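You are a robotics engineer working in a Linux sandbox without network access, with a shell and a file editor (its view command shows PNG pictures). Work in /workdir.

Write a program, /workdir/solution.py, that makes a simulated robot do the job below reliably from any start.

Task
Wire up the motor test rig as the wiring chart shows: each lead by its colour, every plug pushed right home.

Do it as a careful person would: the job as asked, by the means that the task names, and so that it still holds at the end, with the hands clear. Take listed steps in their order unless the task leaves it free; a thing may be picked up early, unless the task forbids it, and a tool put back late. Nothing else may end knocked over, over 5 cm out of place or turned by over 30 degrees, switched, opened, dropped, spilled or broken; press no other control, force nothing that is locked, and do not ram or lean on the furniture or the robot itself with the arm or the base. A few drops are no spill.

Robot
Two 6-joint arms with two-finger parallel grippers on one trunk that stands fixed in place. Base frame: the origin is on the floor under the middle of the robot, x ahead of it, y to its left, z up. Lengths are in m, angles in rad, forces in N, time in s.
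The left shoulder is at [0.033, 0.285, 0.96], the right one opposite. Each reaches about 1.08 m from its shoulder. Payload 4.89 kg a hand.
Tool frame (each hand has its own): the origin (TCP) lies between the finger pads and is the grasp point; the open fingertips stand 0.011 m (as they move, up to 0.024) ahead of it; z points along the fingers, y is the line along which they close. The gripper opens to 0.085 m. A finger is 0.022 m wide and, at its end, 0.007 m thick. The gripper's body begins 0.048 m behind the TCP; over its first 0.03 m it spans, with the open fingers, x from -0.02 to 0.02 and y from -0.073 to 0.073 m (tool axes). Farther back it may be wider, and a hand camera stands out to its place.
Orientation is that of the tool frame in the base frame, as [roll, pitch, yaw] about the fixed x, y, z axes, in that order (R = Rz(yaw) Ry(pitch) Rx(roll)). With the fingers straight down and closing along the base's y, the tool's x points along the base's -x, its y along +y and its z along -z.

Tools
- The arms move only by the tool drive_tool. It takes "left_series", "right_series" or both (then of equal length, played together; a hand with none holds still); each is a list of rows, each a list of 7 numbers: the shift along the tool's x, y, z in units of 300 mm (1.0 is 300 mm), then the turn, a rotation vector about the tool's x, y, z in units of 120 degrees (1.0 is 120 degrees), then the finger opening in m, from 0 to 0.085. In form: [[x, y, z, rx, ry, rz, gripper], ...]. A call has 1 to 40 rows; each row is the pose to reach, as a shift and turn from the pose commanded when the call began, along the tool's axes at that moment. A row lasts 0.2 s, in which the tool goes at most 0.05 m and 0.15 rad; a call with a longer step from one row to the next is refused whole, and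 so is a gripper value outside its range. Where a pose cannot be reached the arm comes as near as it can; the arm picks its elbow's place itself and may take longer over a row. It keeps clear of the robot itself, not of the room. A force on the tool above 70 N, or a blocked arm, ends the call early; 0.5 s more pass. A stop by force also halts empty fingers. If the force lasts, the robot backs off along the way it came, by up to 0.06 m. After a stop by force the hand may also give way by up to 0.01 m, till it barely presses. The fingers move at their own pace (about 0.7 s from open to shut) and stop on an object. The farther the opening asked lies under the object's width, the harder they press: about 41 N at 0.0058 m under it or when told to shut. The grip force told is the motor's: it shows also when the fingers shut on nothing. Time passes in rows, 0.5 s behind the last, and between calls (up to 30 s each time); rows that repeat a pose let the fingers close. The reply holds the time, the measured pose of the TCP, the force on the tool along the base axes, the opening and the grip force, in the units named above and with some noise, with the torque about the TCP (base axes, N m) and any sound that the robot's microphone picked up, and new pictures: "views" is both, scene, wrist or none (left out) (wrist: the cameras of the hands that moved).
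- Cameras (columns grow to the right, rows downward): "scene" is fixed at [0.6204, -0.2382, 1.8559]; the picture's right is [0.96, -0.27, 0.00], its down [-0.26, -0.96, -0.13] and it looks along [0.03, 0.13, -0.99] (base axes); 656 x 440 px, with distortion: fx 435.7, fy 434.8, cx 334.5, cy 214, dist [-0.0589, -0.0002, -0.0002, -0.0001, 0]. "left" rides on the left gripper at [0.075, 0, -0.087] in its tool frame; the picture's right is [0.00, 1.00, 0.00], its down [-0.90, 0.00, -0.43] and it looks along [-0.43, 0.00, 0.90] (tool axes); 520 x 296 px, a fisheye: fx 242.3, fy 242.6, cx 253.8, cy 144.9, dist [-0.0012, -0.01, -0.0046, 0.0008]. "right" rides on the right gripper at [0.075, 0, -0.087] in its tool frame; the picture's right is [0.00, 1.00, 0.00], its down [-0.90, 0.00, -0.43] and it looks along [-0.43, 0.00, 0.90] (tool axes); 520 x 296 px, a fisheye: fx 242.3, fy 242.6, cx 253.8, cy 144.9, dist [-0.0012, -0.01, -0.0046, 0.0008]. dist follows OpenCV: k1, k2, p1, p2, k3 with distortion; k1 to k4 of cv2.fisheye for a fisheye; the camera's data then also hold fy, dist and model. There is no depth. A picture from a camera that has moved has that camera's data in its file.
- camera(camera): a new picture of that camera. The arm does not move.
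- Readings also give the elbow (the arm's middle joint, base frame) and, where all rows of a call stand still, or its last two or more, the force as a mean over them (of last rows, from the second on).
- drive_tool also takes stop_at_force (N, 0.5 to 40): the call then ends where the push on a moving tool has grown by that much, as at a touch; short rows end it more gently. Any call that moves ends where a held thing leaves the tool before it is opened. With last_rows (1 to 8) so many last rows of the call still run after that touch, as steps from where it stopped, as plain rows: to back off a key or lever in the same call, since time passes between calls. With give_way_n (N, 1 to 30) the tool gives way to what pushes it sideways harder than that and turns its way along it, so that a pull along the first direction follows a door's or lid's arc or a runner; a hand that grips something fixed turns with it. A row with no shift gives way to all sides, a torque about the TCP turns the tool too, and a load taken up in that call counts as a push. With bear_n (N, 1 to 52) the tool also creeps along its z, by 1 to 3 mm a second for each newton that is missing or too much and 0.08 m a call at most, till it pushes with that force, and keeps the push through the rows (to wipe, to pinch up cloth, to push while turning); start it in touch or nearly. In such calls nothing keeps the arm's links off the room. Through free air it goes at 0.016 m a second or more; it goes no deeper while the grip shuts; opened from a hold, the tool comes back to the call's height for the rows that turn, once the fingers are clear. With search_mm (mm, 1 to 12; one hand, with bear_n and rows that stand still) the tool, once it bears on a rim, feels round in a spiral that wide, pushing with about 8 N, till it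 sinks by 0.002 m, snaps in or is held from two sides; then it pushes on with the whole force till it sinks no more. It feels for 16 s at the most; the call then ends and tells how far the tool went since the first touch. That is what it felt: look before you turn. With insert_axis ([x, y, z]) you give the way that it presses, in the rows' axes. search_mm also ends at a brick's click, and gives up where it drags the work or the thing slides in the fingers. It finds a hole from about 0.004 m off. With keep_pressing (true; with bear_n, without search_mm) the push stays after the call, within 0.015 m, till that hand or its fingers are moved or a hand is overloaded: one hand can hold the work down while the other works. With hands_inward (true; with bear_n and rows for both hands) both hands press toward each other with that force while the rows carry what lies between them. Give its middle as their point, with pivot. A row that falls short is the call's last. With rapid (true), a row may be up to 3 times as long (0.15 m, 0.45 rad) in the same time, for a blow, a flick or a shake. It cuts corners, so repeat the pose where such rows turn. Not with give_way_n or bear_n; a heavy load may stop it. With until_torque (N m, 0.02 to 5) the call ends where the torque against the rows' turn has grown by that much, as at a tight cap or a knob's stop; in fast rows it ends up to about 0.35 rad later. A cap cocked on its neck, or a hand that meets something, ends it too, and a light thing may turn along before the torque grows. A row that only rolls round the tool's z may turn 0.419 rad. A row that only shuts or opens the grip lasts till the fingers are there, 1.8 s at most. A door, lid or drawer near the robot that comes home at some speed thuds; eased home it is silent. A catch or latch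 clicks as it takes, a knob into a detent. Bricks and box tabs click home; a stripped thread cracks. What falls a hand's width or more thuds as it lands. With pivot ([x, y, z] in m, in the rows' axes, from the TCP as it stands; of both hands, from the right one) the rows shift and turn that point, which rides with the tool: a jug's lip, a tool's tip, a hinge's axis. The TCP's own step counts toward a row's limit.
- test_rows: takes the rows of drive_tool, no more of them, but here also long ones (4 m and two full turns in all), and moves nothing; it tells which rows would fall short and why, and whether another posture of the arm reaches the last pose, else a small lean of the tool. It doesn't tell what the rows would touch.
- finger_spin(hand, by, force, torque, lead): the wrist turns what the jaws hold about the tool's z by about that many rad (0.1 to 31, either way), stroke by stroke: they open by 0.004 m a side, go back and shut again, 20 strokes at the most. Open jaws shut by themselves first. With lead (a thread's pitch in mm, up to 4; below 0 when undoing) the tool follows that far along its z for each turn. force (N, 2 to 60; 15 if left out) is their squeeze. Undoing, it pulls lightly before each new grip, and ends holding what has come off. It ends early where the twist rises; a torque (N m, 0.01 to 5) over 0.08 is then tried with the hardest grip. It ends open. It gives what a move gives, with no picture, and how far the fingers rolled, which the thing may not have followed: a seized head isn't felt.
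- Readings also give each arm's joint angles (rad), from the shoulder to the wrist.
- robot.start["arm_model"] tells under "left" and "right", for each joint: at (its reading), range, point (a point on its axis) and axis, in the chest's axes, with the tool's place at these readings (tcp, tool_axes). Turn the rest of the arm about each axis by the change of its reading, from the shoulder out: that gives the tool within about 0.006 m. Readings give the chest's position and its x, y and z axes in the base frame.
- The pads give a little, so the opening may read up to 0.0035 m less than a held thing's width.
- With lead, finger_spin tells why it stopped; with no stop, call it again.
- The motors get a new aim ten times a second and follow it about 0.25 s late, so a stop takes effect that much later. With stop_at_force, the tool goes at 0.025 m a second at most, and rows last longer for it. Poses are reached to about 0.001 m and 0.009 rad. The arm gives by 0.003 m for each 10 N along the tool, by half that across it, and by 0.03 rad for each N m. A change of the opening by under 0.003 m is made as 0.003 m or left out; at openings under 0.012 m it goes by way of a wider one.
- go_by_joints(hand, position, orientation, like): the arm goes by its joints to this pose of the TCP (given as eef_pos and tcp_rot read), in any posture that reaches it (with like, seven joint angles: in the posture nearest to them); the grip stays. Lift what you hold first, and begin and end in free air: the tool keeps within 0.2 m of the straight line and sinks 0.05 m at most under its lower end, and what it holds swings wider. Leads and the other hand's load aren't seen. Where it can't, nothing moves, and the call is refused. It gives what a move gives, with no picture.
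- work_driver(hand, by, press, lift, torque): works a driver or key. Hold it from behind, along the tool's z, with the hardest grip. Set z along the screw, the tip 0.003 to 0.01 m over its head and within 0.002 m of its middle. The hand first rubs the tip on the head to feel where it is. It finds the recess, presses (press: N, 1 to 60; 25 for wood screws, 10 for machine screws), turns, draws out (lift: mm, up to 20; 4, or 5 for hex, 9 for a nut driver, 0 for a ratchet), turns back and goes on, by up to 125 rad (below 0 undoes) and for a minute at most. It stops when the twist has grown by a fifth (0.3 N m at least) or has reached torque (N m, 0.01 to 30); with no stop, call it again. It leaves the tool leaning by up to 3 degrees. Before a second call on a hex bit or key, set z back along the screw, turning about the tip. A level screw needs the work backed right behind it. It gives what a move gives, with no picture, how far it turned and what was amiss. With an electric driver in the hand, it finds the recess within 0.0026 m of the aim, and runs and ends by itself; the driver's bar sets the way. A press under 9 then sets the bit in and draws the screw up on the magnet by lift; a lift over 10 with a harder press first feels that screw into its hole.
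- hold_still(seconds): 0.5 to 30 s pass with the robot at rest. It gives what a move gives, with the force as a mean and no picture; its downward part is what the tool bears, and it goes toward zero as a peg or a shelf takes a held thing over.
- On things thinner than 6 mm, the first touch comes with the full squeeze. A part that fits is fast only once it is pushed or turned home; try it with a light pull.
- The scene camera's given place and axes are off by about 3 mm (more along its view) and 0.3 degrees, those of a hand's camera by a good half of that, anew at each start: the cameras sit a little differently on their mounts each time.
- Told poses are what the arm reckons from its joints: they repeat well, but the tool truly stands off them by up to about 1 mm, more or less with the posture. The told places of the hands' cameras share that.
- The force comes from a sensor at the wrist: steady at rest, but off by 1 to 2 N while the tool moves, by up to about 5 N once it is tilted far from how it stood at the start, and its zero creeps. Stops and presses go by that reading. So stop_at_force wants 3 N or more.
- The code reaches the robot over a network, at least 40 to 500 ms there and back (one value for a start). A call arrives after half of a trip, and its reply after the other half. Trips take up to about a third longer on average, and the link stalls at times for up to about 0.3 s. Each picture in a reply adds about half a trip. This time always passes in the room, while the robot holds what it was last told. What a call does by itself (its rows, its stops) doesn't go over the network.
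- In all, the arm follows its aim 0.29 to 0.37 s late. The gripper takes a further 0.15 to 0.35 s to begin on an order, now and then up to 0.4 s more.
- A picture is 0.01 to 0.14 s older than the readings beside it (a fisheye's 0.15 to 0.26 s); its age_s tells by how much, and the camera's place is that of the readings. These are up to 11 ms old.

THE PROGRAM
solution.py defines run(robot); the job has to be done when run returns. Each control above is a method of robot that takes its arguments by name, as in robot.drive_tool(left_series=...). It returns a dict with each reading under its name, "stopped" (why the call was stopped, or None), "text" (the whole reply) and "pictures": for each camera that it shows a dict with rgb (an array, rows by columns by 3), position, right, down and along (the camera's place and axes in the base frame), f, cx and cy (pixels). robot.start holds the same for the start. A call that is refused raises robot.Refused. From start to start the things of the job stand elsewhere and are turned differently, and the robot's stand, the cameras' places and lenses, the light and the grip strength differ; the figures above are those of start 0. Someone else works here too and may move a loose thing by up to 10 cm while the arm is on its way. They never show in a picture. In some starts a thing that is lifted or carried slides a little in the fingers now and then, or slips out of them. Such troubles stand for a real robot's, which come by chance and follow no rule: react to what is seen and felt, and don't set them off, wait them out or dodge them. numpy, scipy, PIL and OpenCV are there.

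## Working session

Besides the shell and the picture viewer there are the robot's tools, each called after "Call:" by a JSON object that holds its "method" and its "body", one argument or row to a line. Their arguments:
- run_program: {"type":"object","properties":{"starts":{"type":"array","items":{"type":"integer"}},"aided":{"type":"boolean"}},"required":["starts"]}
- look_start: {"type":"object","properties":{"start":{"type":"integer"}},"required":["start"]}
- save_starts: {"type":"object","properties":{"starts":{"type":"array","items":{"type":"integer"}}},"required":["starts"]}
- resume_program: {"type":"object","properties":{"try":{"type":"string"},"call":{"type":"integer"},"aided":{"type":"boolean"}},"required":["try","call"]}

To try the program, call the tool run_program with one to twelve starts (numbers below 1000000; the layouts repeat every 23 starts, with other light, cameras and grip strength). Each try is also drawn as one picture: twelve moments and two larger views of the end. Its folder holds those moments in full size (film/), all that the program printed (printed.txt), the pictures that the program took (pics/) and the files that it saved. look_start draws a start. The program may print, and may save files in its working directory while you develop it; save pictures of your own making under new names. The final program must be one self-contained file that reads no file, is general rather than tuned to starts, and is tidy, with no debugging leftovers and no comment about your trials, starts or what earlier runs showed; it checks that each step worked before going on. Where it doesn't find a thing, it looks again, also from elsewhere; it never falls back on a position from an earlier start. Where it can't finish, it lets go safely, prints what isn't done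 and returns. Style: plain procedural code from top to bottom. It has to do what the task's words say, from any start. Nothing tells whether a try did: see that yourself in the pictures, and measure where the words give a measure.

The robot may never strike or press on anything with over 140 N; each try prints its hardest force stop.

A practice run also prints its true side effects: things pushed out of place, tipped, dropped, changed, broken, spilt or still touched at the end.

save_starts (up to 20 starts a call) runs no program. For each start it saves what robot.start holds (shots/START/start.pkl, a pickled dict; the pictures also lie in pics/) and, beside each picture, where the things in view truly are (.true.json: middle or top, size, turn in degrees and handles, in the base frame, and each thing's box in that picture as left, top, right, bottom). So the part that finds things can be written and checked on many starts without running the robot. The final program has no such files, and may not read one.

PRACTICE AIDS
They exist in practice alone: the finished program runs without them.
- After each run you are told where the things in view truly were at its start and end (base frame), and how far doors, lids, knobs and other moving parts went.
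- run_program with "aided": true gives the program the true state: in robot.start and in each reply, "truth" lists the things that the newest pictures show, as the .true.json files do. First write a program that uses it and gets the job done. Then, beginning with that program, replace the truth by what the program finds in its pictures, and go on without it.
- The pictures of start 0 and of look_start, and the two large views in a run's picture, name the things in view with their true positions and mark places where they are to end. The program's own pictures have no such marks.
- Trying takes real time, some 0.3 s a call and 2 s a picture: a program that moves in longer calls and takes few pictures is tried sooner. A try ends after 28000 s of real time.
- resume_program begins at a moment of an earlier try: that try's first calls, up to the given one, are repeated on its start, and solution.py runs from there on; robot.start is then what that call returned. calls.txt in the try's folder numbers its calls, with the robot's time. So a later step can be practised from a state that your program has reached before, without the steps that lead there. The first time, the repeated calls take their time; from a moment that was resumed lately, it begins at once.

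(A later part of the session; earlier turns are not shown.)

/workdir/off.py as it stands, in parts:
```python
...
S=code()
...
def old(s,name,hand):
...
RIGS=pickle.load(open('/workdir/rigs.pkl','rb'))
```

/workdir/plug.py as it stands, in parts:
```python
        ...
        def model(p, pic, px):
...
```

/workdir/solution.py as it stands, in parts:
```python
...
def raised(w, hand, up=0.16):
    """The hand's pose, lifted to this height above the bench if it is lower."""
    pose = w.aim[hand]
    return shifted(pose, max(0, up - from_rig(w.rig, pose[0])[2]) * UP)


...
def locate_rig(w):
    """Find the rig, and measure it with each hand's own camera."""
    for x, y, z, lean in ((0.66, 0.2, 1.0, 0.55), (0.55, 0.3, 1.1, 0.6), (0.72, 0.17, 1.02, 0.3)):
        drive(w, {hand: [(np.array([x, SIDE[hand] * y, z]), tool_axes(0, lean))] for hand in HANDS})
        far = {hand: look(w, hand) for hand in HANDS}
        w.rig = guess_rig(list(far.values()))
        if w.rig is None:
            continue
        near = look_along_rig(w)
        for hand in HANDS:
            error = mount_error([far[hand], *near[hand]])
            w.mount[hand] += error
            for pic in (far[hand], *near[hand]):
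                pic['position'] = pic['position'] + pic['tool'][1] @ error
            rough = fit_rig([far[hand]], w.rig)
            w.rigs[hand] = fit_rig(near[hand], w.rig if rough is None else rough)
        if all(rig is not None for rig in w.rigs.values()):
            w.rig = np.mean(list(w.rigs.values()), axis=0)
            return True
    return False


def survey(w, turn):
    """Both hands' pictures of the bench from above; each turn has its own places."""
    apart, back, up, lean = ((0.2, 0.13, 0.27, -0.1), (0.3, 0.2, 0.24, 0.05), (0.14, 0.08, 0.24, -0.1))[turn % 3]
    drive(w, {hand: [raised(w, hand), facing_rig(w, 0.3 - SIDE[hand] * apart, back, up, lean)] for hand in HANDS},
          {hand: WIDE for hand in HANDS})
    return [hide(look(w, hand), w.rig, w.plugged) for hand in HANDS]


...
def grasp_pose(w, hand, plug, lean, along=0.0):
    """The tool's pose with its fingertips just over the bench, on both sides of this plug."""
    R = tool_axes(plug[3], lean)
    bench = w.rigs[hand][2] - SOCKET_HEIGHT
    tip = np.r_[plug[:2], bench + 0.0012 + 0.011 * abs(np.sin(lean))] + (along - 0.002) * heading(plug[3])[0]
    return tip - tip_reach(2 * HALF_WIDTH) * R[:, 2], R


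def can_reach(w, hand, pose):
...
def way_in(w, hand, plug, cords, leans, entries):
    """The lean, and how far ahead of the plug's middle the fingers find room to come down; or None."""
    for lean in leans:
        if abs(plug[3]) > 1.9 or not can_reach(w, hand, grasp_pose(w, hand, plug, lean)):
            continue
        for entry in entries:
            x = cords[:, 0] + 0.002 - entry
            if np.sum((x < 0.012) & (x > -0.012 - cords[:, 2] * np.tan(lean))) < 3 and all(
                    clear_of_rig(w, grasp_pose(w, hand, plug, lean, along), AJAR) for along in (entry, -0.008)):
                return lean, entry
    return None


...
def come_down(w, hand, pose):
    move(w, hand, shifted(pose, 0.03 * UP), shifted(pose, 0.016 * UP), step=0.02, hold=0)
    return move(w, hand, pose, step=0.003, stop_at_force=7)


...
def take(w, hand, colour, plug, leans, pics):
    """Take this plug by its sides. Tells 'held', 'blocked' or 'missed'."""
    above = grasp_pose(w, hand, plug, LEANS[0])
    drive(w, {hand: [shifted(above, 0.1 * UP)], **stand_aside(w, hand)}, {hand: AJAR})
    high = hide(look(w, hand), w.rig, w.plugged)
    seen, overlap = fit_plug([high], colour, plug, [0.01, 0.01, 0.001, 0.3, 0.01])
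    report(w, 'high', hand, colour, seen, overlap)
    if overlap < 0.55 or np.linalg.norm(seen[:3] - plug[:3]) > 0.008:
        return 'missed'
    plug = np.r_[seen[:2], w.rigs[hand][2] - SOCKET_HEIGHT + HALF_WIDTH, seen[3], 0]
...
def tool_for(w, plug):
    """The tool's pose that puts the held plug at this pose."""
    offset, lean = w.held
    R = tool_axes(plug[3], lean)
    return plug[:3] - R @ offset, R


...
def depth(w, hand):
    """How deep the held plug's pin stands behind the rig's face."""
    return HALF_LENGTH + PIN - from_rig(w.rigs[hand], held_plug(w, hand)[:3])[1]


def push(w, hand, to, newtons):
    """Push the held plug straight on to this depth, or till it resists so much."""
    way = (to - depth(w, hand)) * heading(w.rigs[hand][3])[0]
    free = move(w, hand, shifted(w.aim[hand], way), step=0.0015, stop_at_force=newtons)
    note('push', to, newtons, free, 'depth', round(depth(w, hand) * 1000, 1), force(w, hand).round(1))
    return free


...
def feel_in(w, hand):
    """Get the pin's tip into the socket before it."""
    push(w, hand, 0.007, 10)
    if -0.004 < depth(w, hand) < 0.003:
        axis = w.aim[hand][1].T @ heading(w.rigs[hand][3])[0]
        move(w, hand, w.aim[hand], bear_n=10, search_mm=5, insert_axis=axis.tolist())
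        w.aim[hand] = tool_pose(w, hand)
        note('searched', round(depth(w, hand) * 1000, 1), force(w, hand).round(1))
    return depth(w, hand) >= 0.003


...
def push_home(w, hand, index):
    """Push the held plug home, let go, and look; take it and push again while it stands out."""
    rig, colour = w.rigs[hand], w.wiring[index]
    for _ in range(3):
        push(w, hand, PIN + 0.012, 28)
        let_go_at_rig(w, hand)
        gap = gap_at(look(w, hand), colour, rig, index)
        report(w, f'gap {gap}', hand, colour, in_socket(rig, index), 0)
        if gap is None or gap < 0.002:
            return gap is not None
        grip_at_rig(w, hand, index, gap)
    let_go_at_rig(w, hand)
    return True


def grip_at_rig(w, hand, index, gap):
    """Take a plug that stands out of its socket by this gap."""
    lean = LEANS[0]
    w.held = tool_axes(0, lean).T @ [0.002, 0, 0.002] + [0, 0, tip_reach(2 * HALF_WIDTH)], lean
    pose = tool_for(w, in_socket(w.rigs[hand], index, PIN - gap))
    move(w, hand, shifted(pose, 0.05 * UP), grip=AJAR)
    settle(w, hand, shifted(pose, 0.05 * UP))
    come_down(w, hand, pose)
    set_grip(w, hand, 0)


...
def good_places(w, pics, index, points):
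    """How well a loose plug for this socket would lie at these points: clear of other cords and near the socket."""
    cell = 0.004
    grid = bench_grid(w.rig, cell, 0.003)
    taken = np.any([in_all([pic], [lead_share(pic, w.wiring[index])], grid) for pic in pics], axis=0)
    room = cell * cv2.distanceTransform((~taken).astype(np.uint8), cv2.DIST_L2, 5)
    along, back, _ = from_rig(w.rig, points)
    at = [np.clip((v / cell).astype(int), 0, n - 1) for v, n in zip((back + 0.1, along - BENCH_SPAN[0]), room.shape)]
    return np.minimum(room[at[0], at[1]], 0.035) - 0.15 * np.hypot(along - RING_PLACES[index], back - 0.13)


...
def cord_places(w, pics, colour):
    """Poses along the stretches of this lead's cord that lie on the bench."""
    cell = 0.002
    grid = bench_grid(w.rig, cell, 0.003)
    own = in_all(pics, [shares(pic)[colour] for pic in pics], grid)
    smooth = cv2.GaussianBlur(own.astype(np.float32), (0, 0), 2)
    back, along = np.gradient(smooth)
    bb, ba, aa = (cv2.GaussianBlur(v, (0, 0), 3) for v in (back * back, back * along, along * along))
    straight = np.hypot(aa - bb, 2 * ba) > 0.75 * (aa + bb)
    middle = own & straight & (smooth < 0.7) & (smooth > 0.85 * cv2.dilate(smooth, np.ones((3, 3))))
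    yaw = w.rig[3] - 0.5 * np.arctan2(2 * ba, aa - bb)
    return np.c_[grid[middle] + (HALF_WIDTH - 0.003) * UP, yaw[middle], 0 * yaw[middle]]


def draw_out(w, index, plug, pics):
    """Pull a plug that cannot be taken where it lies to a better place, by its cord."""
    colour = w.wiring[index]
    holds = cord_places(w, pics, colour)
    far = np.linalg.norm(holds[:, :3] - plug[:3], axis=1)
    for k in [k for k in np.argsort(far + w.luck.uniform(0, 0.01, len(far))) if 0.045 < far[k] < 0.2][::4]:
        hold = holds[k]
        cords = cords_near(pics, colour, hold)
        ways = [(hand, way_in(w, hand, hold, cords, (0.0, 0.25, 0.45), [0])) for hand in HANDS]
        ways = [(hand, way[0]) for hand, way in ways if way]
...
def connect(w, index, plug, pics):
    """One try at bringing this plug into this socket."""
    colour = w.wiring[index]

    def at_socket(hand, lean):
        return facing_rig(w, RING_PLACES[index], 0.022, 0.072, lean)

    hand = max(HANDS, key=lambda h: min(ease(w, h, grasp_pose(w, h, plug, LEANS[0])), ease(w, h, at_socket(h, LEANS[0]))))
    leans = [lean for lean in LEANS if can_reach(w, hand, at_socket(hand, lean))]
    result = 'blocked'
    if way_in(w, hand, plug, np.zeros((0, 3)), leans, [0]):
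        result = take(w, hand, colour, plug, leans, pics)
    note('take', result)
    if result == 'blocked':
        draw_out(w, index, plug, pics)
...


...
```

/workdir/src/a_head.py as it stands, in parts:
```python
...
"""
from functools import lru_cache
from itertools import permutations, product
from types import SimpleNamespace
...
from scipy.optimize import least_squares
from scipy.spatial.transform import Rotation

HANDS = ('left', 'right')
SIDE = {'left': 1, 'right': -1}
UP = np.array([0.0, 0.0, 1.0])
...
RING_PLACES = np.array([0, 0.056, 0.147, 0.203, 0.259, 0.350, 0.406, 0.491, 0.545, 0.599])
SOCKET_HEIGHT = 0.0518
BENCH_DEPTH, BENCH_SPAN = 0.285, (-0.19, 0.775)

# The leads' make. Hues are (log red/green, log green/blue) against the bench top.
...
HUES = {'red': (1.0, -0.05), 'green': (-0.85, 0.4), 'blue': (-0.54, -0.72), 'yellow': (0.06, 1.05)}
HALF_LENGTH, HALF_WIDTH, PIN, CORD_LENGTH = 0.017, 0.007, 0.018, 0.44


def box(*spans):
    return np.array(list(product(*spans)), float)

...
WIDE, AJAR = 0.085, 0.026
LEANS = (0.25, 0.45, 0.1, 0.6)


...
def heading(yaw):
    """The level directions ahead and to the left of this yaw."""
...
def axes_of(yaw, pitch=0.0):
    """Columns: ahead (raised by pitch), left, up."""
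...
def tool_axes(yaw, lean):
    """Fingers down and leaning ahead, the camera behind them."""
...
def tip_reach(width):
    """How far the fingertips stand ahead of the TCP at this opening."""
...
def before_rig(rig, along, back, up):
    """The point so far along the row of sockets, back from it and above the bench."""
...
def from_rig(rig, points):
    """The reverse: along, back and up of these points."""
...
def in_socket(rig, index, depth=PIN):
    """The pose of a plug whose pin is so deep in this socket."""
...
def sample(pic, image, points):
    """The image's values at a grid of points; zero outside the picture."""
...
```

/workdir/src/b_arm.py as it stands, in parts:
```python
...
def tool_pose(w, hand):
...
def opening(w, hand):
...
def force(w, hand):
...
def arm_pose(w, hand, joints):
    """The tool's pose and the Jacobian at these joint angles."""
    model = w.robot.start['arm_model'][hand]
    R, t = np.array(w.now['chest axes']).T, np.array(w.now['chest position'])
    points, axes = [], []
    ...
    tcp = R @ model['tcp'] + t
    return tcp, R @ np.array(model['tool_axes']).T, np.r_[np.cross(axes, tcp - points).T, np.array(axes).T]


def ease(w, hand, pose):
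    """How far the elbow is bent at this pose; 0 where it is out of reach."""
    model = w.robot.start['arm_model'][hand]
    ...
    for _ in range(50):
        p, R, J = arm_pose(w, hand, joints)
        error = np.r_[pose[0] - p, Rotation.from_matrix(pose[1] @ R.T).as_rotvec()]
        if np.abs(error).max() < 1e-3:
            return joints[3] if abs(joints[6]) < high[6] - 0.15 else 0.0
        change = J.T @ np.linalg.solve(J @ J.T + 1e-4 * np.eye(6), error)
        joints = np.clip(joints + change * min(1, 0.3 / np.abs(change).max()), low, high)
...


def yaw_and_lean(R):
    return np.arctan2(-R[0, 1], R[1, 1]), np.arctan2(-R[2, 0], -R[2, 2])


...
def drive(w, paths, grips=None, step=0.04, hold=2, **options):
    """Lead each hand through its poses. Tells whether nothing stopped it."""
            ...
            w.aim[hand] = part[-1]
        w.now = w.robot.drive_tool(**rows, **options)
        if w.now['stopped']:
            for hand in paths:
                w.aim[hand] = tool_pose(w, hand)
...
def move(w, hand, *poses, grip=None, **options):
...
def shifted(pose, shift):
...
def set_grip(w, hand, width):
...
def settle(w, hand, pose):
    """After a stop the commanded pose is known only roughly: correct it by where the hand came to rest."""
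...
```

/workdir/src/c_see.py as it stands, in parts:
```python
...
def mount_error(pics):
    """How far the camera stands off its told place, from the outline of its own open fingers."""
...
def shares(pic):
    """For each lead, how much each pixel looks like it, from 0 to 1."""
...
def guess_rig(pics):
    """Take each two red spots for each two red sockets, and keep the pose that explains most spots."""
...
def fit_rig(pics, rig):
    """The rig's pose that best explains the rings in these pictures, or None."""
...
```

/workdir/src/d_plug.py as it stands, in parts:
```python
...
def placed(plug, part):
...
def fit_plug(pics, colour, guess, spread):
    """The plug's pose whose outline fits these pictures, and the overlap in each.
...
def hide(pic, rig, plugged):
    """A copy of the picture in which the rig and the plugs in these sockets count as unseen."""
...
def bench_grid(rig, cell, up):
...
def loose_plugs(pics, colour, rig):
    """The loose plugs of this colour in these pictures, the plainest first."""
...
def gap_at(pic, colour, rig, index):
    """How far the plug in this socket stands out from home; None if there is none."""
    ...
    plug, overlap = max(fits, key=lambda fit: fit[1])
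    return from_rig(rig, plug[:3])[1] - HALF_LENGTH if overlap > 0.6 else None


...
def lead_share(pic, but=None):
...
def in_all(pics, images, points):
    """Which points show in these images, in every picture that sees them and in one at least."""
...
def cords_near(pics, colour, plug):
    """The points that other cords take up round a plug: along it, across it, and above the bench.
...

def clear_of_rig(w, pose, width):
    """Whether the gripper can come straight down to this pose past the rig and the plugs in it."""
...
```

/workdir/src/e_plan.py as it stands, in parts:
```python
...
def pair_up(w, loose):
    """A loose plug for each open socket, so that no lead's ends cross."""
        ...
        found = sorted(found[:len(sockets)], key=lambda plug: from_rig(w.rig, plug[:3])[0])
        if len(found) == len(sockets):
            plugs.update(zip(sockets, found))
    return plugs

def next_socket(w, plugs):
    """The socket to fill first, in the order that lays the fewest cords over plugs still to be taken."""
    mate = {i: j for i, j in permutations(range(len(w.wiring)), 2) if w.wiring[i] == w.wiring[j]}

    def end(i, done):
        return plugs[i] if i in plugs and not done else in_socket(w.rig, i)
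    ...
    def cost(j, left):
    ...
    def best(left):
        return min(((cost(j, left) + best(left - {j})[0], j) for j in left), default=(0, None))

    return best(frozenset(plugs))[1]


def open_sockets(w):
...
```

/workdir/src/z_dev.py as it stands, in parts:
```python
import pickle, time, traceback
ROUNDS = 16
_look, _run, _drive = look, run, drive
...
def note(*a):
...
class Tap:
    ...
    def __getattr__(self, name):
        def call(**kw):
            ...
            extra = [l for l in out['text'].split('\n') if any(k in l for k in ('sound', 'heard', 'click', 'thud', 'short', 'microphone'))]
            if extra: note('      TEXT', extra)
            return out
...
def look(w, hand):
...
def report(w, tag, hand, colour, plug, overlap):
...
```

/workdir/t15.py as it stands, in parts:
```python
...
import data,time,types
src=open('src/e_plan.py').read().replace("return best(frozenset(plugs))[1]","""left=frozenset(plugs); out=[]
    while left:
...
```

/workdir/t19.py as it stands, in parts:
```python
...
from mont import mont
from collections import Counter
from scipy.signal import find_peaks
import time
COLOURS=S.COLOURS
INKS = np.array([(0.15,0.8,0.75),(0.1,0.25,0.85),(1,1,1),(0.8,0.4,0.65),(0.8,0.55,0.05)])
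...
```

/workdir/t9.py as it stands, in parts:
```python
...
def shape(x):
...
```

View /workdir/tmp/a.png

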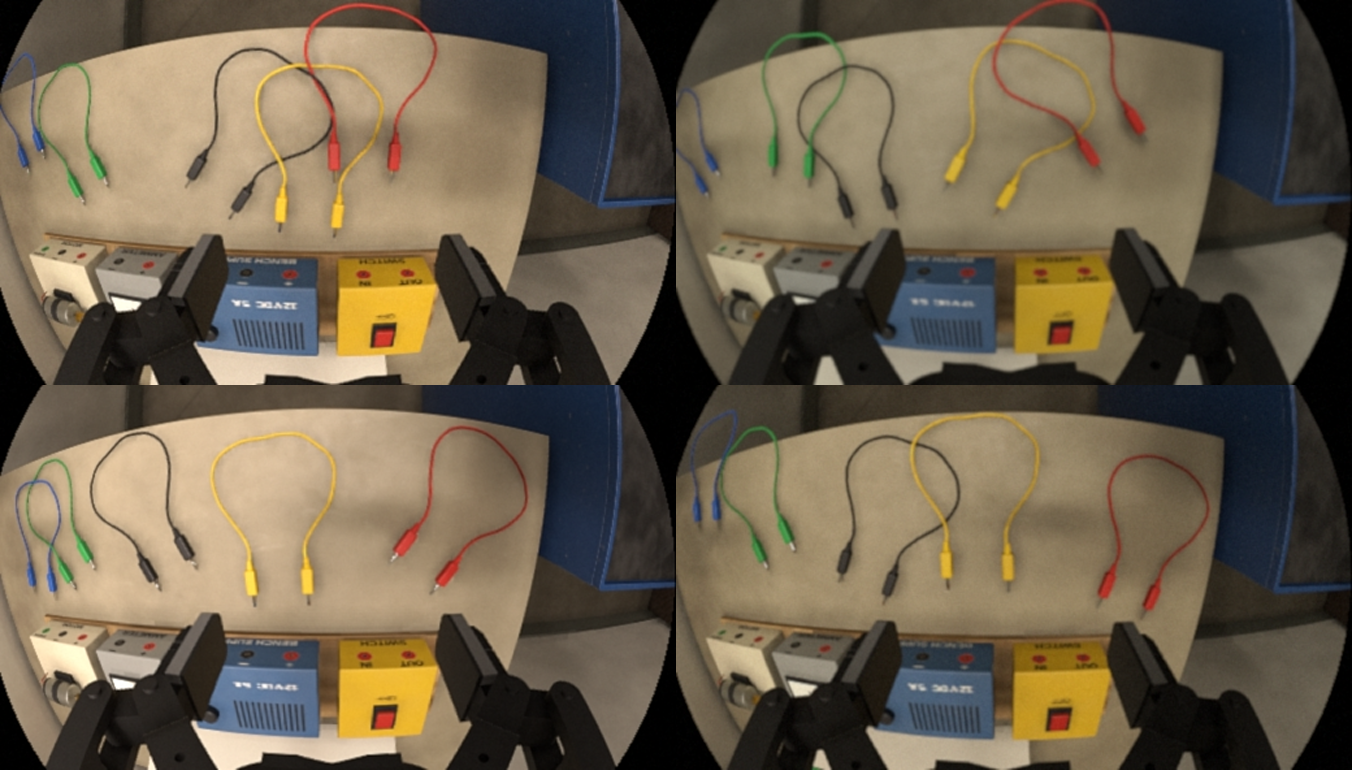

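```bash
cd /workdir && cp -r src src_v2
python3 - <<'E'
import re
def sub(path, old, new, n=1):
    s=open(path).read()
    assert s.count(old)>=1, (path, old)
    open(path,'w').write(s.replace(old,new) if n==0 else s.replace(old,new,n))
H='src/a_head.py'
sub(H,"from functools import lru_cache\n","from collections import Counter\nfrom functools import lru_cache\n")
sub(H,"from scipy.spatial.transform import Rotation\n","from scipy.signal import find_peaks\nfrom scipy.spatial.transform import Rotation\n")
sub(H,"BENCH_DEPTH, BENCH_SPAN = 0.285, (-0.19, 0.775)\n",
"""
# The bench, measured from the rig. A bin stands at its left end and a wall at its right.
BENCH_DEPTH, BENCH_SPAN, BIN_HEIGHT = 0.285, (-0.19, 0.81), 0.11
WRIST_LIMIT = 0.775
""")
sub(H,"""HALF_LENGTH, HALF_WIDTH, PIN, CORD_LENGTH = 0.017, 0.007, 0.018, 0.44
""","""HALF_LENGTH, HALF_WIDTH, PIN, CORD_LENGTH = 0.017, 0.007, 0.018, 0.44

# How much red, green and blue light the chart's inks take from the paper, in the order of COLOURS.
INKS = np.array([(0.25, 0.67, 0.7), (0.16, 0.28, 0.95), (0.56, 0.58, 0.59), (0.68, 0.37, 0.63), (0.76, 0.61, 0.22)])
""")
sub(H,"LEANS = (0.25, 0.45, 0.1, 0.6)\n","PLUG_LEANS, CORD_LEANS = (0.25, 0.45, 0.1, 0.6), (0.0, 0.25, -0.25, 0.45, -0.45, 0.6, -0.6)\nROUNDS = 60\n")

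A='src/b_arm.py'
sub(A,'''"""The tool's pose and the Jacobian at these joint angles."""''','''"""The tool's pose, the Jacobian and the wrist's place at these joint angles."""''')
sub(A,"""    return tcp, R @ np.array(model['tool_axes']).T, np.r_[np.cross(axes, tcp - points).T, np.array(axes).T]
""","""    return tcp, R @ np.array(model['tool_axes']).T, np.r_[np.cross(axes, tcp - points).T, np.array(axes).T], points[4]
""")
sub(A,'''0 where it is out of reach."""''','''0 where it is out of reach or the wrist would meet the wall."""''')
sub(A,"p, R, J = arm_pose(w, hand, joints)","p, R, J, wrist = arm_pose(w, hand, joints)")
sub(A,"""            return joints[3] if abs(joints[6]) < high[6] - 0.15 else 0.0
""","""            return joints[3] * (abs(joints[6]) < high[6] - 0.15 and from_rig(w.rig, wrist)[0] < WRIST_LIMIT)
""")
sub(A,"""def yaw_and_lean(R):""","""def can_reach(w, hand, *poses):
    return all(ease(w, hand, pose) > 0.4 for pose in poses)


def yaw_and_lean(R):""")
sub(A,"""        w.now = w.robot.drive_tool(**rows, **options)
""","""        w.now = w.robot.drive_tool(**rows, **options)
        w.snapped |= 'snap' in str(w.now.get('heard'))
""")

C='src/c_see.py'
s=open(C).read().rstrip('\n')+'''


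def wire_rows(pic, rig):
    """How many lines across the chart meet its wires in each order, counting those that meet all ten."""
    votes = Counter()
    along, rise = np.meshgrid(np.arange(-0.1, 0.7, 0.001), np.arange(-0.12, 0.14, 0.001))
    for slant in np.arange(-0.08, 0.081, 0.02):
        height = rise + slant * (along - 0.3)
        grid = before_rig(rig, along, -0.28 - 0.55 * height, 0.135 + 0.83 * height)
        sheet = cv2.GaussianBlur(sample(pic, np.exp(pic['log']), grid), (0, 0), 1)
        ink = 1 - sheet / (cv2.morphologyEx(sheet, cv2.MORPH_CLOSE, np.ones((1, 17))) + 1e-6)
        for row in ink * sample(pic, pic['clear'].astype(np.float32), grid)[..., None]:
            peaks = find_peaks(row.max(axis=1), height=0.25, distance=8)[0]
            wires = [COLOURS[k] for k in np.argmax(row[peaks] @ INKS.T, axis=1)]
            if sorted(wires) == sorted(2 * COLOURS):
                votes[tuple(wires)] += 1
    return votes


'''
open(C,'w').write(s)

D='src/d_plug.py'
sub(D,"""    return from_rig(rig, plug[:3])[1] - HALF_LENGTH if overlap > 0.6 else None
""","""    gap = from_rig(rig, plug[:3])[1] - HALF_LENGTH
    return gap if overlap > 0.6 and abs(gap) < PIN else None
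""")
s=open(D).read()
s=s[:s.index('def clear_of_rig')]+'''def has_room(w, pose):
    """Whether the gripper, ajar, can come straight down to this pose past the rig, the plugs in it and the bin."""
    behind = np.arange(0, 0.2, 0.006)
    thick = np.interp(behind, [0.033, 0.036, 0.1, 0.102], [0.011, 0.018, 0.02, 0.04])
    broad = np.interp(behind, [0, 0.012, 0.033, 0.036, 0.07], [0.021, 0.028, 0.028, 0.046, 0.073])
    points = [box(np.linspace(-x, x, 5), np.linspace(-y, y, 13), [tip_reach(AJAR) - z])
              for x, y, z in zip(thick, broad, behind)]
    camera = box(np.linspace(0.05, 0.095, 4), np.linspace(-0.025, 0.025, 5), (-0.107, -0.087, -0.07))
    along, back, up = from_rig(w.rig, pose[0] + np.concatenate([*points, camera]) @ pose[1].T)
    rig = (along > -0.06) & (along < RING_PLACES[-1] + 0.05) & (
        (back < 0.017) & (up < 0.017) | (back < 0.004) & (up < 0.084) | (back < -0.02) & (up < 0.13))
    plugs = [(np.abs(along - RING_PLACES[i]) < 0.011) & (back < 0.052) & (up < SOCKET_HEIGHT + 0.011) for i in w.plugged]
    return not np.any([rig, *plugs, (along < BENCH_SPAN[0]) & (up < BIN_HEIGHT)])


'''
open(D,'w').write(s)

E='src/e_plan.py'
sub(E,"""        if len(found) == len(sockets):
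            plugs.update(zip(sockets, found))
""","""        if len(found) == 1:
            sockets.sort(key=lambda i: abs(RING_PLACES[i] - from_rig(w.rig, found[0][:3])[0]))
        plugs.update(zip(sockets, found))
""")
sub(E,'''in the order that lays the fewest cords over plugs still to be taken."""''','''in the order that lays the fewest cords over plugs still to be taken.

    A socket that has given trouble makes way for the others.
    """''')
sub(E,"""        return min(((cost(j, left) + best(left - {j})[0], j) for j in left), default=(0, None))

    return best(frozenset(plugs))[1]
""","""        return min((cost(j, left) + best(left - {j}) for j in left), default=0)

    every = frozenset(plugs)
    return min(every, key=lambda j: cost(j, every) + best(every - {j}) + 0.4 * (w.tries[j] // 3))
""")
E
cat > src/f_job.py <<'E'
# ---------------------------------------------------------------- looking round

def facing_rig(w, along, back, up, lean):
    return before_rig(w.rig, along, back, up), tool_axes(w.rig[3], lean)


def raised(w, hand, up=0.16):
    """The hand's pose, lifted to this height above the bench if it is lower."""
    pose = w.aim[hand]
    return shifted(pose, max(0, up - from_rig(w.rig, pose[0])[2]) * UP)


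def go_to(w, hand, pose):
    """Bring this hand, ajar, to a pose in free air, and the other one out of its way."""
    other = HANDS[hand == 'left']
    aside = facing_rig(w, {'left': -0.12, 'right': 0.6}[other], 0.33, 0.33, 0)
    there = drive(w, {hand: [raised(w, hand, 0.12), pose], other: [aside]}, {hand: AJAR})
    if there:
        settle(w, hand, pose)
    return there


def look_along_rig(w):
    pics = {hand: [] for hand in HANDS}
    for alongs in ((0.05, 0.39), (0.21, 0.55)):
        drive(w, {hand: [facing_rig(w, along, 0.07, 0.13, 0.45)] for hand, along in zip(HANDS, alongs)})
        for hand in HANDS:
            pics[hand].append(look(w, hand))
    return pics


def locate_rig(w):
    """Find the rig, and measure it with each hand's own camera."""
    for x, y, z, lean in ((0.66, 0.2, 1.0, 0.55), (0.55, 0.3, 1.1, 0.6), (0.72, 0.17, 1.02, 0.3)):
        drive(w, {hand: [(np.array([x, SIDE[hand] * y, z]), tool_axes(0, lean))] for hand in HANDS})
        far = {hand: look(w, hand) for hand in HANDS}
        w.rig = guess_rig(list(far.values()))
        if w.rig is None:
            continue
        near = look_along_rig(w)
        for hand in HANDS:
            error = mount_error([far[hand], *near[hand]])
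            w.mount[hand] += error
            for pic in (far[hand], *near[hand]):
                pic['position'] = pic['position'] + pic['tool'][1] @ error
            rough = fit_rig([far[hand]], w.rig)
            w.rigs[hand] = fit_rig(near[hand], w.rig if rough is None else rough)
        if all(rig is not None for rig in w.rigs.values()):
            w.rig = np.mean(list(w.rigs.values()), axis=0)
            return True
    return False


def read_chart(w):
    """Read which lead goes to each socket."""
    votes = Counter()
    for alongs, back, up in (((0.16, 0.44), 0.0, 0.27), ((0.05, 0.33), 0.0, 0.27), ((0.25, 0.53), 0.0, 0.27),
                             ((0.1, 0.4), 0.08, 0.25), ((0.2, 0.5), 0.08, 0.3)):
        drive(w, {hand: [raised(w, hand, 0.2), facing_rig(w, along, back, up, 0.9)] for hand, along in zip(HANDS, alongs)})
        for hand in HANDS:
            votes += wire_rows(look(w, hand), w.rig)
        note('chart', votes)
        for wiring, count in votes.most_common(1):
            if count >= max(8, 0.8 * sum(votes.values())):
                w.wiring = wiring
                return True
    return False


def survey(w, turn):
    """Both hands' pictures of the bench from above; each turn has its own places."""
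    apart, back, up, lean = ((0.2, 0.13, 0.27, -0.1), (0.3, 0.2, 0.24, 0.05), (0.14, 0.08, 0.24, -0.1))[turn % 3]
    drive(w, {hand: [raised(w, hand), facing_rig(w, 0.3 - SIDE[hand] * apart, back, up, lean)] for hand in HANDS},
          {hand: WIDE for hand in HANDS})
    return [hide(look(w, hand), w.rig, w.plugged) for hand in HANDS]


# ---------------------------------------------------------------- taking a plug

def grasp_pose(w, hand, plug, lean, along=0.0):
    """The tool's pose with its fingertips just over the bench, on both sides of this plug."""
    R = tool_axes(plug[3], lean)
    bench = w.rigs[hand][2] - SOCKET_HEIGHT
    tip = np.r_[plug[:2], bench + 0.0012 + 0.011 * abs(np.sin(lean))] + (along - 0.002) * heading(plug[3])[0]
    return tip - tip_reach(2 * HALF_WIDTH) * R[:, 2], R


def way_in(w, hand, plug, cords, leans, entries=(0.0,)):
    """The lean, and how far ahead of the plug's middle the fingers find room to come down; or None."""
    for lean, entry in product(leans, entries):
        x, slope = cords[:, 0] + 0.002 - entry, cords[:, 2] * np.tan(lean)
        if np.sum((x < 0.012 - np.minimum(slope, 0)) & (x > -0.012 - np.maximum(slope, 0))) < 3:
            poses = [grasp_pose(w, hand, plug, lean, along) for along in (entry, -0.012)]
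            if all(has_room(w, pose) for pose in poses) and can_reach(w, hand, *poses):
                return lean, entry
    return None


def best_hand(w, index, plug):
    """The hand that is best placed for this plug and socket, and the leans that suit both; none may."""
    options = []
    for hand in HANDS:
        at_socket = {lean: ease(w, hand, facing_rig(w, RING_PLACES[index], 0.022, 0.072, lean)) for lean in PLUG_LEANS}
        leans = [lean for lean in PLUG_LEANS if at_socket[lean] > 0.4 and abs(plug[3]) < 2.3
                 and way_in(w, hand, plug, np.zeros((0, 3)), [lean])]
        comfort = min(at_socket[leans[0]], ease(w, hand, grasp_pose(w, hand, plug, leans[0]))) if leans else 0
        options.append((comfort, hand, leans))
    return max(options)[1:]


def come_down(w, hand, pose):
    return (move(w, hand, shifted(pose, 0.04 * UP), shifted(pose, 0.02 * UP), step=0.02, hold=0)
            and move(w, hand, pose, step=0.003, stop_at_force=7))


def go_up(w, hand):
    set_grip(w, hand, AJAR)
    move(w, hand, raised(w, hand, 0.12))


def holds_plug(w, hand):
    return abs(opening(w, hand) - 2 * HALF_WIDTH) < 0.001


def take(w, hand, colour, plug, leans, pics):
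    """Take this plug by its sides. Tells 'held', 'blocked' or 'missed'."""
    if not go_to(w, hand, shifted(grasp_pose(w, hand, plug, leans[0]), 0.1 * UP)):
        return 'blocked'
    high = hide(look(w, hand), w.rig, w.plugged)
    seen, overlap = fit_plug([high], colour, plug, [0.01, 0.01, 0.001, 0.3, 0.01])
    report(w, 'high', hand, colour, seen, overlap)
    if overlap < 0.55 or np.linalg.norm(seen[:3] - plug[:3]) > 0.008:
        return 'missed'
    plug = np.r_[seen[:2], w.rigs[hand][2] - SOCKET_HEIGHT + HALF_WIDTH, seen[3], 0]
    way = way_in(w, hand, plug, cords_near([high, *pics], colour, plug), leans, np.arange(0, 0.041, 0.004))
    note('way', way, len(cords_near([high, *pics], colour, plug)))
    if way is None:
        return 'blocked'
    lean, entry = way
    if not come_down(w, hand, grasp_pose(w, hand, plug, lean, entry)):
        return 'missed'
    if entry and not move(w, hand, *(grasp_pose(w, hand, plug, lean, along) for along in (-0.008, 0)), step=0.006):
        return 'missed'
    low = look(w, hand)
    seen, overlap = fit_plug([low], colour, plug, [0.01, 0.01, 0.0001, 0.3, 0.003])
    report(w, 'down', hand, colour, seen, overlap)
    off = axes_of(plug[3]).T @ (seen[:3] - plug[:3])
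    top = placed(seen, box(np.linspace(-0.011, 0.007, 10), (-0.004, 0, 0.004), [HALF_WIDTH]))
    note('off', off.round(4), in_all([low], [lead_share(low, colour)], top[None]).sum())
    if overlap < 0.5 or abs(off[0]) > 0.004 or abs(off[1]) > 0.005:
        return 'missed'
    if in_all([low], [lead_share(low, colour)], top[None]).sum() > 2:
        return 'blocked'
    set_grip(w, hand, 0)
    p, R = tool_pose(w, hand)
    w.held = R.T @ (seen[:3] - p) * [1, 0, 1], yaw_and_lean(R)[1]
    return 'held' if holds_plug(w, hand) else 'missed'


def tool_for(w, plug):
    """The tool's pose that puts the held plug at this pose."""
    offset, lean = w.held
    R = tool_axes(plug[3], lean)
    return plug[:3] - R @ offset, R


def held_plug(w, hand):
    p, R = tool_pose(w, hand)
    yaw, lean = yaw_and_lean(R)
    return np.r_[p + R @ w.held[0], yaw, lean - w.held[1]]


# ---------------------------------------------------------------- plugging in

def carry(w, hand, index):
    """Draw the held plug out from under other cords, and bring it over them all to before its socket."""
    rig, start = w.rigs[hand], w.aim[hand]
    out = heading(yaw_and_lean(start[1])[0])[0] + heading(rig[3])[0]
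    drawn = shifted(start, 0.002 * UP - 0.03 * out / np.linalg.norm(out))
    lifted = shifted(drawn, 0.095 * UP)
    near = tool_for(w, in_socket(rig, index, -0.012))
    over = shifted(tool_for(w, in_socket(rig, index, -0.03)), 0.05 * UP)
    tethered = any(w.wiring[i] == w.wiring[index] for i in w.plugged)
    guard = {'stop_at_force': 12} if tethered else {}
    if not move(w, hand, drawn, lifted, over, near, step=0.02, **guard):
        if holds_plug(w, hand):
            put_down(w, hand, drawn)
        return False
    settle(w, hand, near)
    return holds_plug(w, hand)


def sits_right(w, hand, colour):
    """Whether the held plug has kept its place in the fingers, as far as the camera can tell."""
    expected = held_plug(w, hand)
    seen, overlap = fit_plug([look(w, hand)], colour, expected, [0.01, 0.001, 0.0002, 0.02, 0.005])
    report(w, 'front', hand, colour, seen, overlap)
    return overlap < 0.6 or np.linalg.norm(seen[:3] - expected[:3]) < 0.004


def depth(w, hand):
    """How deep the held plug's pin stands behind the rig's face."""
    return HALF_LENGTH + PIN - from_rig(w.rigs[hand], held_plug(w, hand)[:3])[1]


def push(w, hand, to, newtons):
    """Push the held plug straight on to this depth, or till it resists so much."""
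    way = (to - depth(w, hand)) * heading(w.rigs[hand][3])[0]
    free = move(w, hand, shifted(w.aim[hand], way), step=0.0015, stop_at_force=newtons)
    note('push', to, newtons, free, 'depth', round(depth(w, hand) * 1000, 1), force(w, hand).round(1), w.snapped)


def feel_in(w, hand):
    """Get the pin's tip into the socket before it."""
    push(w, hand, 0.007, 10)
    if -0.004 < depth(w, hand) < 0.003:
        axis = w.aim[hand][1].T @ heading(w.rigs[hand][3])[0]
        move(w, hand, w.aim[hand], bear_n=10, search_mm=5, insert_axis=axis.tolist())
        w.aim[hand] = tool_pose(w, hand)
        note('searched', round(depth(w, hand) * 1000, 1), force(w, hand).round(1))
    return depth(w, hand) >= 0.003


def grip_at_rig(w, hand, index, gap):
    """Take a plug that stands out of its socket by this gap."""
    lean = PLUG_LEANS[0]
    w.held = tool_axes(0, lean).T @ [0.002, 0, 0.002] + [0, 0, tip_reach(2 * HALF_WIDTH)], lean
    pose = tool_for(w, in_socket(w.rigs[hand], index, PIN - gap))
    return (go_to(w, hand, shifted(pose, 0.05 * UP)) and come_down(w, hand, pose)
            and set_grip(w, hand, 0) and holds_plug(w, hand))


def push_home(w, hand, index):
    """Push the held plug till it snaps home, let go, and look. One that still stands out is taken again."""
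    for newtons in (28, 38):
        push(w, hand, PIN + 0.012, newtons)
        set_grip(w, hand, AJAR)
        move(w, hand, shifted(w.aim[hand], 0.06 * UP), step=0.02)
        gap = gap_at(look(w, hand), w.wiring[index], w.rigs[hand], index)
        report(w, f'gap {gap}', hand, w.wiring[index], in_socket(w.rigs[hand], index), 0)
        if gap is None:
            return w.snapped
        if gap < (0.003 if w.snapped else 0.001):
            return True
        if not grip_at_rig(w, hand, index, gap):
            break
    return False


def inspect(w, index):
    """Look at a socket from close by, and push home a plug that stands out. Tells whether one is home."""
    hand = HANDS[int(RING_PLACES[index] > 0.3)]
    for aside, back in ((0, 0.025), (-0.03, 0.05), (0.03, 0.0)):
        go_to(w, hand, facing_rig(w, RING_PLACES[index] + aside, back, 0.135, PLUG_LEANS[0]))
        gap = gap_at(look(w, hand), w.wiring[index], w.rigs[hand], index)
        report(w, f'inspect {index} {gap}', hand, w.wiring[index], in_socket(w.rigs[hand], index), 0)
        if gap is not None and gap < (0.003 if index in w.plugged else 0.001):
            return True
    if gap is None:
        return False
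    w.snapped = False
    home = grip_at_rig(w, hand, index, gap) and push_home(w, hand, index)
    give_back(w, hand, index, [])
    return home


# ---------------------------------------------------------------- making room

def good_places(w, pics, index, points):
    """How well a loose plug for this socket would lie at these points: clear of other cords and near the socket."""
    cell = 0.004
    grid = bench_grid(w.rig, cell, 0.003)
    taken = np.zeros(grid.shape[:2], bool)
    for pic in pics:
        taken |= in_all([pic], [lead_share(pic, w.wiring[index])], grid)
    room = cell * cv2.distanceTransform((~taken).astype(np.uint8), cv2.DIST_L2, 5)
    along, back, _ = from_rig(w.rig, points)
    at = [np.clip((v / cell).astype(int), 0, n - 1) for v, n in zip((back + 0.1, along - BENCH_SPAN[0]), room.shape)]
    return np.minimum(room[at[0], at[1]], 0.035) - 0.15 * np.hypot(along - RING_PLACES[index], back - 0.13)


def stretch(w, index, points):
    """How far these points lie from the lead's other end, where that is plugged in; else 0."""
    ends = [in_socket(w.rig, i, -0.015)[:3] for i in w.plugged - {index} if w.wiring[i] == w.wiring[index]]
    return np.max([np.linalg.norm(points - end, axis=-1) for end in ends] + [0 * points[..., 0]], axis=0)


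def put_down(w, hand, pose):
    move(w, hand, shifted(pose, max(0.04, w.aim[hand][0][2] - pose[0][2]) * UP), step=0.02, stop_at_force=12)
    come_down(w, hand, pose)
    go_up(w, hand)


def give_back(w, hand, index, pics):
    """Leave the socket. A plug that is still held is drawn back and laid on a free place of the bench."""
    if not holds_plug(w, hand):
        return go_up(w, hand)
    rig, lean = w.rigs[hand], w.held[1]
    places = before_rig(rig, *box(RING_PLACES[index] + np.arange(-0.1, 0.101, 0.01), np.arange(0.1, 0.2, 0.01), [0]).T)
    score = good_places(w, pics, index, places) - (stretch(w, index, places) > 0.36)
    poses = [shifted(grasp_pose(w, hand, np.r_[place, rig[3], 0], lean), 0.002 * UP) for place in places[np.argsort(-score)]]
    out = shifted(w.aim[hand], -0.035 * heading(rig[3])[0])
    move(w, hand, out, shifted(out, 0.03 * UP), step=0.005)
    put_down(w, hand, next((pose for pose in poses if can_reach(w, hand, pose)), poses[0]))


def cord_places(w, pics, colour):
    """Poses along the stretches of this lead's cord that lie on the bench."""
    cell = 0.002
    grid = bench_grid(w.rig, cell, 0.003)
    own = in_all(pics, [shares(pic)[colour] for pic in pics], grid)
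    smooth = cv2.GaussianBlur(own.astype(np.float32), (0, 0), 2)
    back, along = np.gradient(smooth)
    bb, ba, aa = (cv2.GaussianBlur(v, (0, 0), 3) for v in (back * back, back * along, along * along))
    straight = np.hypot(aa - bb, 2 * ba) > 0.75 * (aa + bb)
    middle = own & straight & (smooth < 0.7) & (smooth > 0.85 * cv2.dilate(smooth, np.ones((3, 3))))
    yaw = w.rig[3] - 0.5 * np.arctan2(2 * ba, aa - bb)
    return np.c_[grid[middle] + (HALF_WIDTH - 0.003) * UP, yaw[middle], 0 * yaw[middle]]


def plan_tug(w, index, place, pics):
    """The hand, and its poses before and after a pull on the cord that brings the plug at this place to a better one."""
    colour = w.wiring[index]
    holds = cord_places(w, pics, colour)
    far = np.linalg.norm(holds[:, :3] - place, axis=1)
    pulls = np.array([r * heading(a)[0] for r in (0.05, 0.08, 0.12) for a in np.arange(24) * np.pi / 12])
    nearest = 0.045 + 0.015 * (w.tries[index] % 4)
    for k in [k for k in np.argsort(far) if nearest < far[k] < 0.3][::4]:
        hold, cords = holds[k], cords_near(pics, colour, holds[k])
        ways = [(hand, way_in(w, hand, hold, cords, CORD_LEANS)) for hand in HANDS]
        ways = sorted((abs(way[0]), -ease(w, hand, grasp_pose(w, hand, hold, way[0])), hand, way[0])
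                      for hand, way in ways if way)
        if not ways:
            continue
        hand, lean = ways[0][2:]
        ends = hold[:3] + pulls
        taut = np.linalg.norm(place - ends, axis=1)
        score = good_places(w, pics, index, ends + (place - ends) * (far[k] / taut)[:, None])
        back = from_rig(w.rig, ends)[1]
        fit = (taut > far[k] + 0.04) & (back > 0.09) & (back < BENCH_DEPTH - 0.02) & (
            stretch(w, index, ends) <= max(stretch(w, index, hold[:3]), CORD_LENGTH - 0.04 - far[k]))
        for end in ends[fit][np.argsort(-score[fit])]:
            path = [grasp_pose(w, hand, np.r_[p, hold[3:]], lean) for p in np.linspace(hold[:3], end, 5)]
            if all(has_room(w, pose) for pose in path) and can_reach(w, hand, path[-1]):
                note('tug', hand, lean, hold.round(3), end.round(3))
                return hand, path[0], path[-1]
    return None


def draw_out(w, index, place, pics):
    """Pull a plug that cannot be taken where it lies to a better place, by its cord."""
    for closer in (True, False):
        tug = plan_tug(w, index, place, pics)
        if tug is None or not go_to(w, tug[0], shifted(tug[1], 0.1 * UP)):
            return
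        hand, start, stop = tug
        if closer:
            pics = [hide(look(w, hand), w.rig, w.plugged), *pics]
    if come_down(w, hand, start):
        move(w, hand, shifted(start, -0.004 * UP), step=0.0006, stop_at_force=4)
        set_grip(w, hand, 0)
        note('cord', opening(w, hand))
        if opening(w, hand) < HALF_WIDTH:
            move(w, hand, shifted(start, 0.004 * UP), shifted(stop, 0.004 * UP), step=0.005, stop_at_force=8)
    go_up(w, hand)


def seek(w, index, pics):
    """Find a plug that does not show on the bench: it is in its socket, or where its cord goes out of sight."""
    if inspect(w, index):
        w.plugged.add(index)
        return
    points = cord_places(w, pics, w.wiring[index])[:, :3]
    if len(points):
        near = np.linalg.norm(points[:, None] - points, axis=2) < 0.04
        lopsided = np.linalg.norm(near @ points / near.sum(axis=1)[:, None] - points, axis=1)
        order = np.argsort(-lopsided * ((stretch(w, index, points) - 0.06) ** 2 > 0.003) * (near.sum(axis=1) > 8))
        ends = []
        for k in order[:60]:
            if all(np.linalg.norm(points[k] - end) > 0.04 for end in ends):
                ends.append(points[k])
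        draw_out(w, index, ends[w.tries[index] % len(ends)], pics)


# ---------------------------------------------------------------- the job

def connect(w, index, plug, pics):
    """One try at bringing this plug into this socket."""
    colour = w.wiring[index]
    hand, leans = best_hand(w, index, plug)
    result = take(w, hand, colour, plug, leans, pics) if leans else 'blocked'
    note('take', result, leans)
    if result != 'held':
        go_up(w, hand)
        if result == 'blocked' or w.tries[index] % 3 == 2:
            draw_out(w, index, plug[:3], pics)
        return
    w.snapped = False
    if carry(w, hand, index) and sits_right(w, hand, colour) and feel_in(w, hand) and push_home(w, hand, index):
        w.plugged.add(index)
    else:
        give_back(w, hand, index, pics)


def wire_up(w):
    """Fill the sockets one by one, till a last look finds every plug home."""
    setbacks = 0
    for _ in range(ROUNDS):
        pics = survey(w, setbacks)
        waiting = open_sockets(w)
        plugs = pair_up(w, {colour: loose_plugs(pics, colour, w.rig) for colour in {w.wiring[i] for i in waiting}})
        note('ROUND', _, 'missing', set(waiting) - set(plugs), 'tries', dict(w.tries))
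        if plugs:
            index = next_socket(w, plugs)
            note('socket', index, w.wiring[index], plugs[index].round(3))
            connect(w, index, plugs[index], pics)
            w.tries[index] += 1
        elif setbacks % 3 == 2:
            index = min(waiting, key=lambda i: w.tries[i])
            seek(w, index, pics)
            w.tries[index] += 1
        setbacks = setbacks + 1 if open_sockets(w) == waiting else 0
        if not open_sockets(w):
            w.plugged -= {i for i in sorted(w.plugged) if not inspect(w, i)}
            if not open_sockets(w):
                return


def run(robot):
    w = SimpleNamespace(robot=robot, now=robot.start, rig=None, rigs={}, wiring=None, plugged=set(), tries=Counter(),
                        held=None, snapped=False, grip={hand: WIDE for hand in HANDS},
                        mount={hand: np.zeros(3) for hand in HANDS})
    w.aim = {hand: tool_pose(w, hand) for hand in HANDS}
    if not locate_rig(w):
        print('Nothing is wired: the rig was not found.')
        return
    note('rig', w.rigs, w.mount)
    if not read_chart(w):
        print('Nothing is wired: the chart could not be read.')
        return
    wire_up(w)
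    drive(w, {hand: [raised(w, hand, 0.28)] for hand in HANDS}, {hand: WIDE for hand in HANDS})
    for index in open_sockets(w):
        print(f'Not done: socket {index + 1} from the left lacks its {w.wiring[index]} plug.')
    if not open_sockets(w):
        print('All ten plugs are home.')


E
sed -i 's/^ROUNDS = 16/ROUNDS = 26/' src/z_dev.py && python3 - <<'E'
s=open('/workdir/src/z_dev.py').read()
s=s.replace("if extra: note('      TEXT', extra)","if extra: note('      TEXT', extra, repr(out.get('heard')))")
open('/workdir/src/z_dev.py','w').write(s)
E
./build.sh && cat t13.py | head -40 && cat > t19b.py <<'E'
from off import *
TRUE=('yellow', 'red', 'red', 'black', 'green', 'yellow', 'blue', 'blue', 'black', 'green')
print([[ (v[TRUE],sum(v.values())-v[TRUE]) for v in [S.wire_rows(old(s,'chart',h),RIGS[s]) for h in S.HANDS]] for s in range(1,24)])
E
python3 t19b.py
```

```text
from off import *
import data,time,collections
stat=collections.defaultdict(list); t0=time.time()
for s in range(1,24):
    T=data.plugs(s)
    for hand in S.HANDS:
        pic=old(s,'top',hand)
        for c in S.COLOURS:
            F=S.find_plugs(pic,c,RIGS[s])
            Tc=[t for t in T if t[0]==c]
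            for p,ov in F:
                t=min(Tc,key=lambda t:np.linalg.norm(t[1]-p[:3]))
                e=S.axes_of(t[2]).T@(p[:3]-t[1])*1000; ey=np.degrees(S.wrap(p[3]-t[2]))
                if np.linalg.norm(e)>8 or abs(ey)>15: print('bad',s,hand,c,p.round(3),round(ov,2),e.round(0),round(ey))
                else: stat[c].append([*e[:2],ey,ov])
            for t in Tc:
                d=pic['position']-t[1]
                if np.linalg.norm(d)<1.5*d[2] and not any(np.linalg.norm(t[1]-p[:3])<.008 for p,_ in F): print('miss',s,hand,c,t[1].round(3))
for c,v in stat.items(): v=np.array(v); print(c,len(v),v.mean(0).round(2),v.std(0).round(2),np.sort(v[:,3])[:4].round(2))
print(time.time()-t0)
[[(90, 0), (83, 0)], [(88, 0), (107, 0)], [(107, 0), (55, 0)], [(67, 0), (80, 0)], [(78, 0), (110, 0)], [(116, 0), (84, 0)], [(112, 0), (0, 0)], [(89, 0), (35, 0)], [(122, 0), (76, 0)], [(91, 0), (34, 0)], [(98, 0), (94, 0)], [(112, 0), (83, 0)], [(26, 1), (105, 0)], [(98, 0), (100, 0)], [(38, 0), (78, 0)], [(111, 0), (128, 0)], [(84, 0), (70, 0)], [(45, 0), (100, 0)], [(19, 0), (69, 0)], [(108, 0), (79, 1)], [(122, 0), (45, 0)], [(107, 0), (35, 0)], [(17, 0), (63, 0)]]
```

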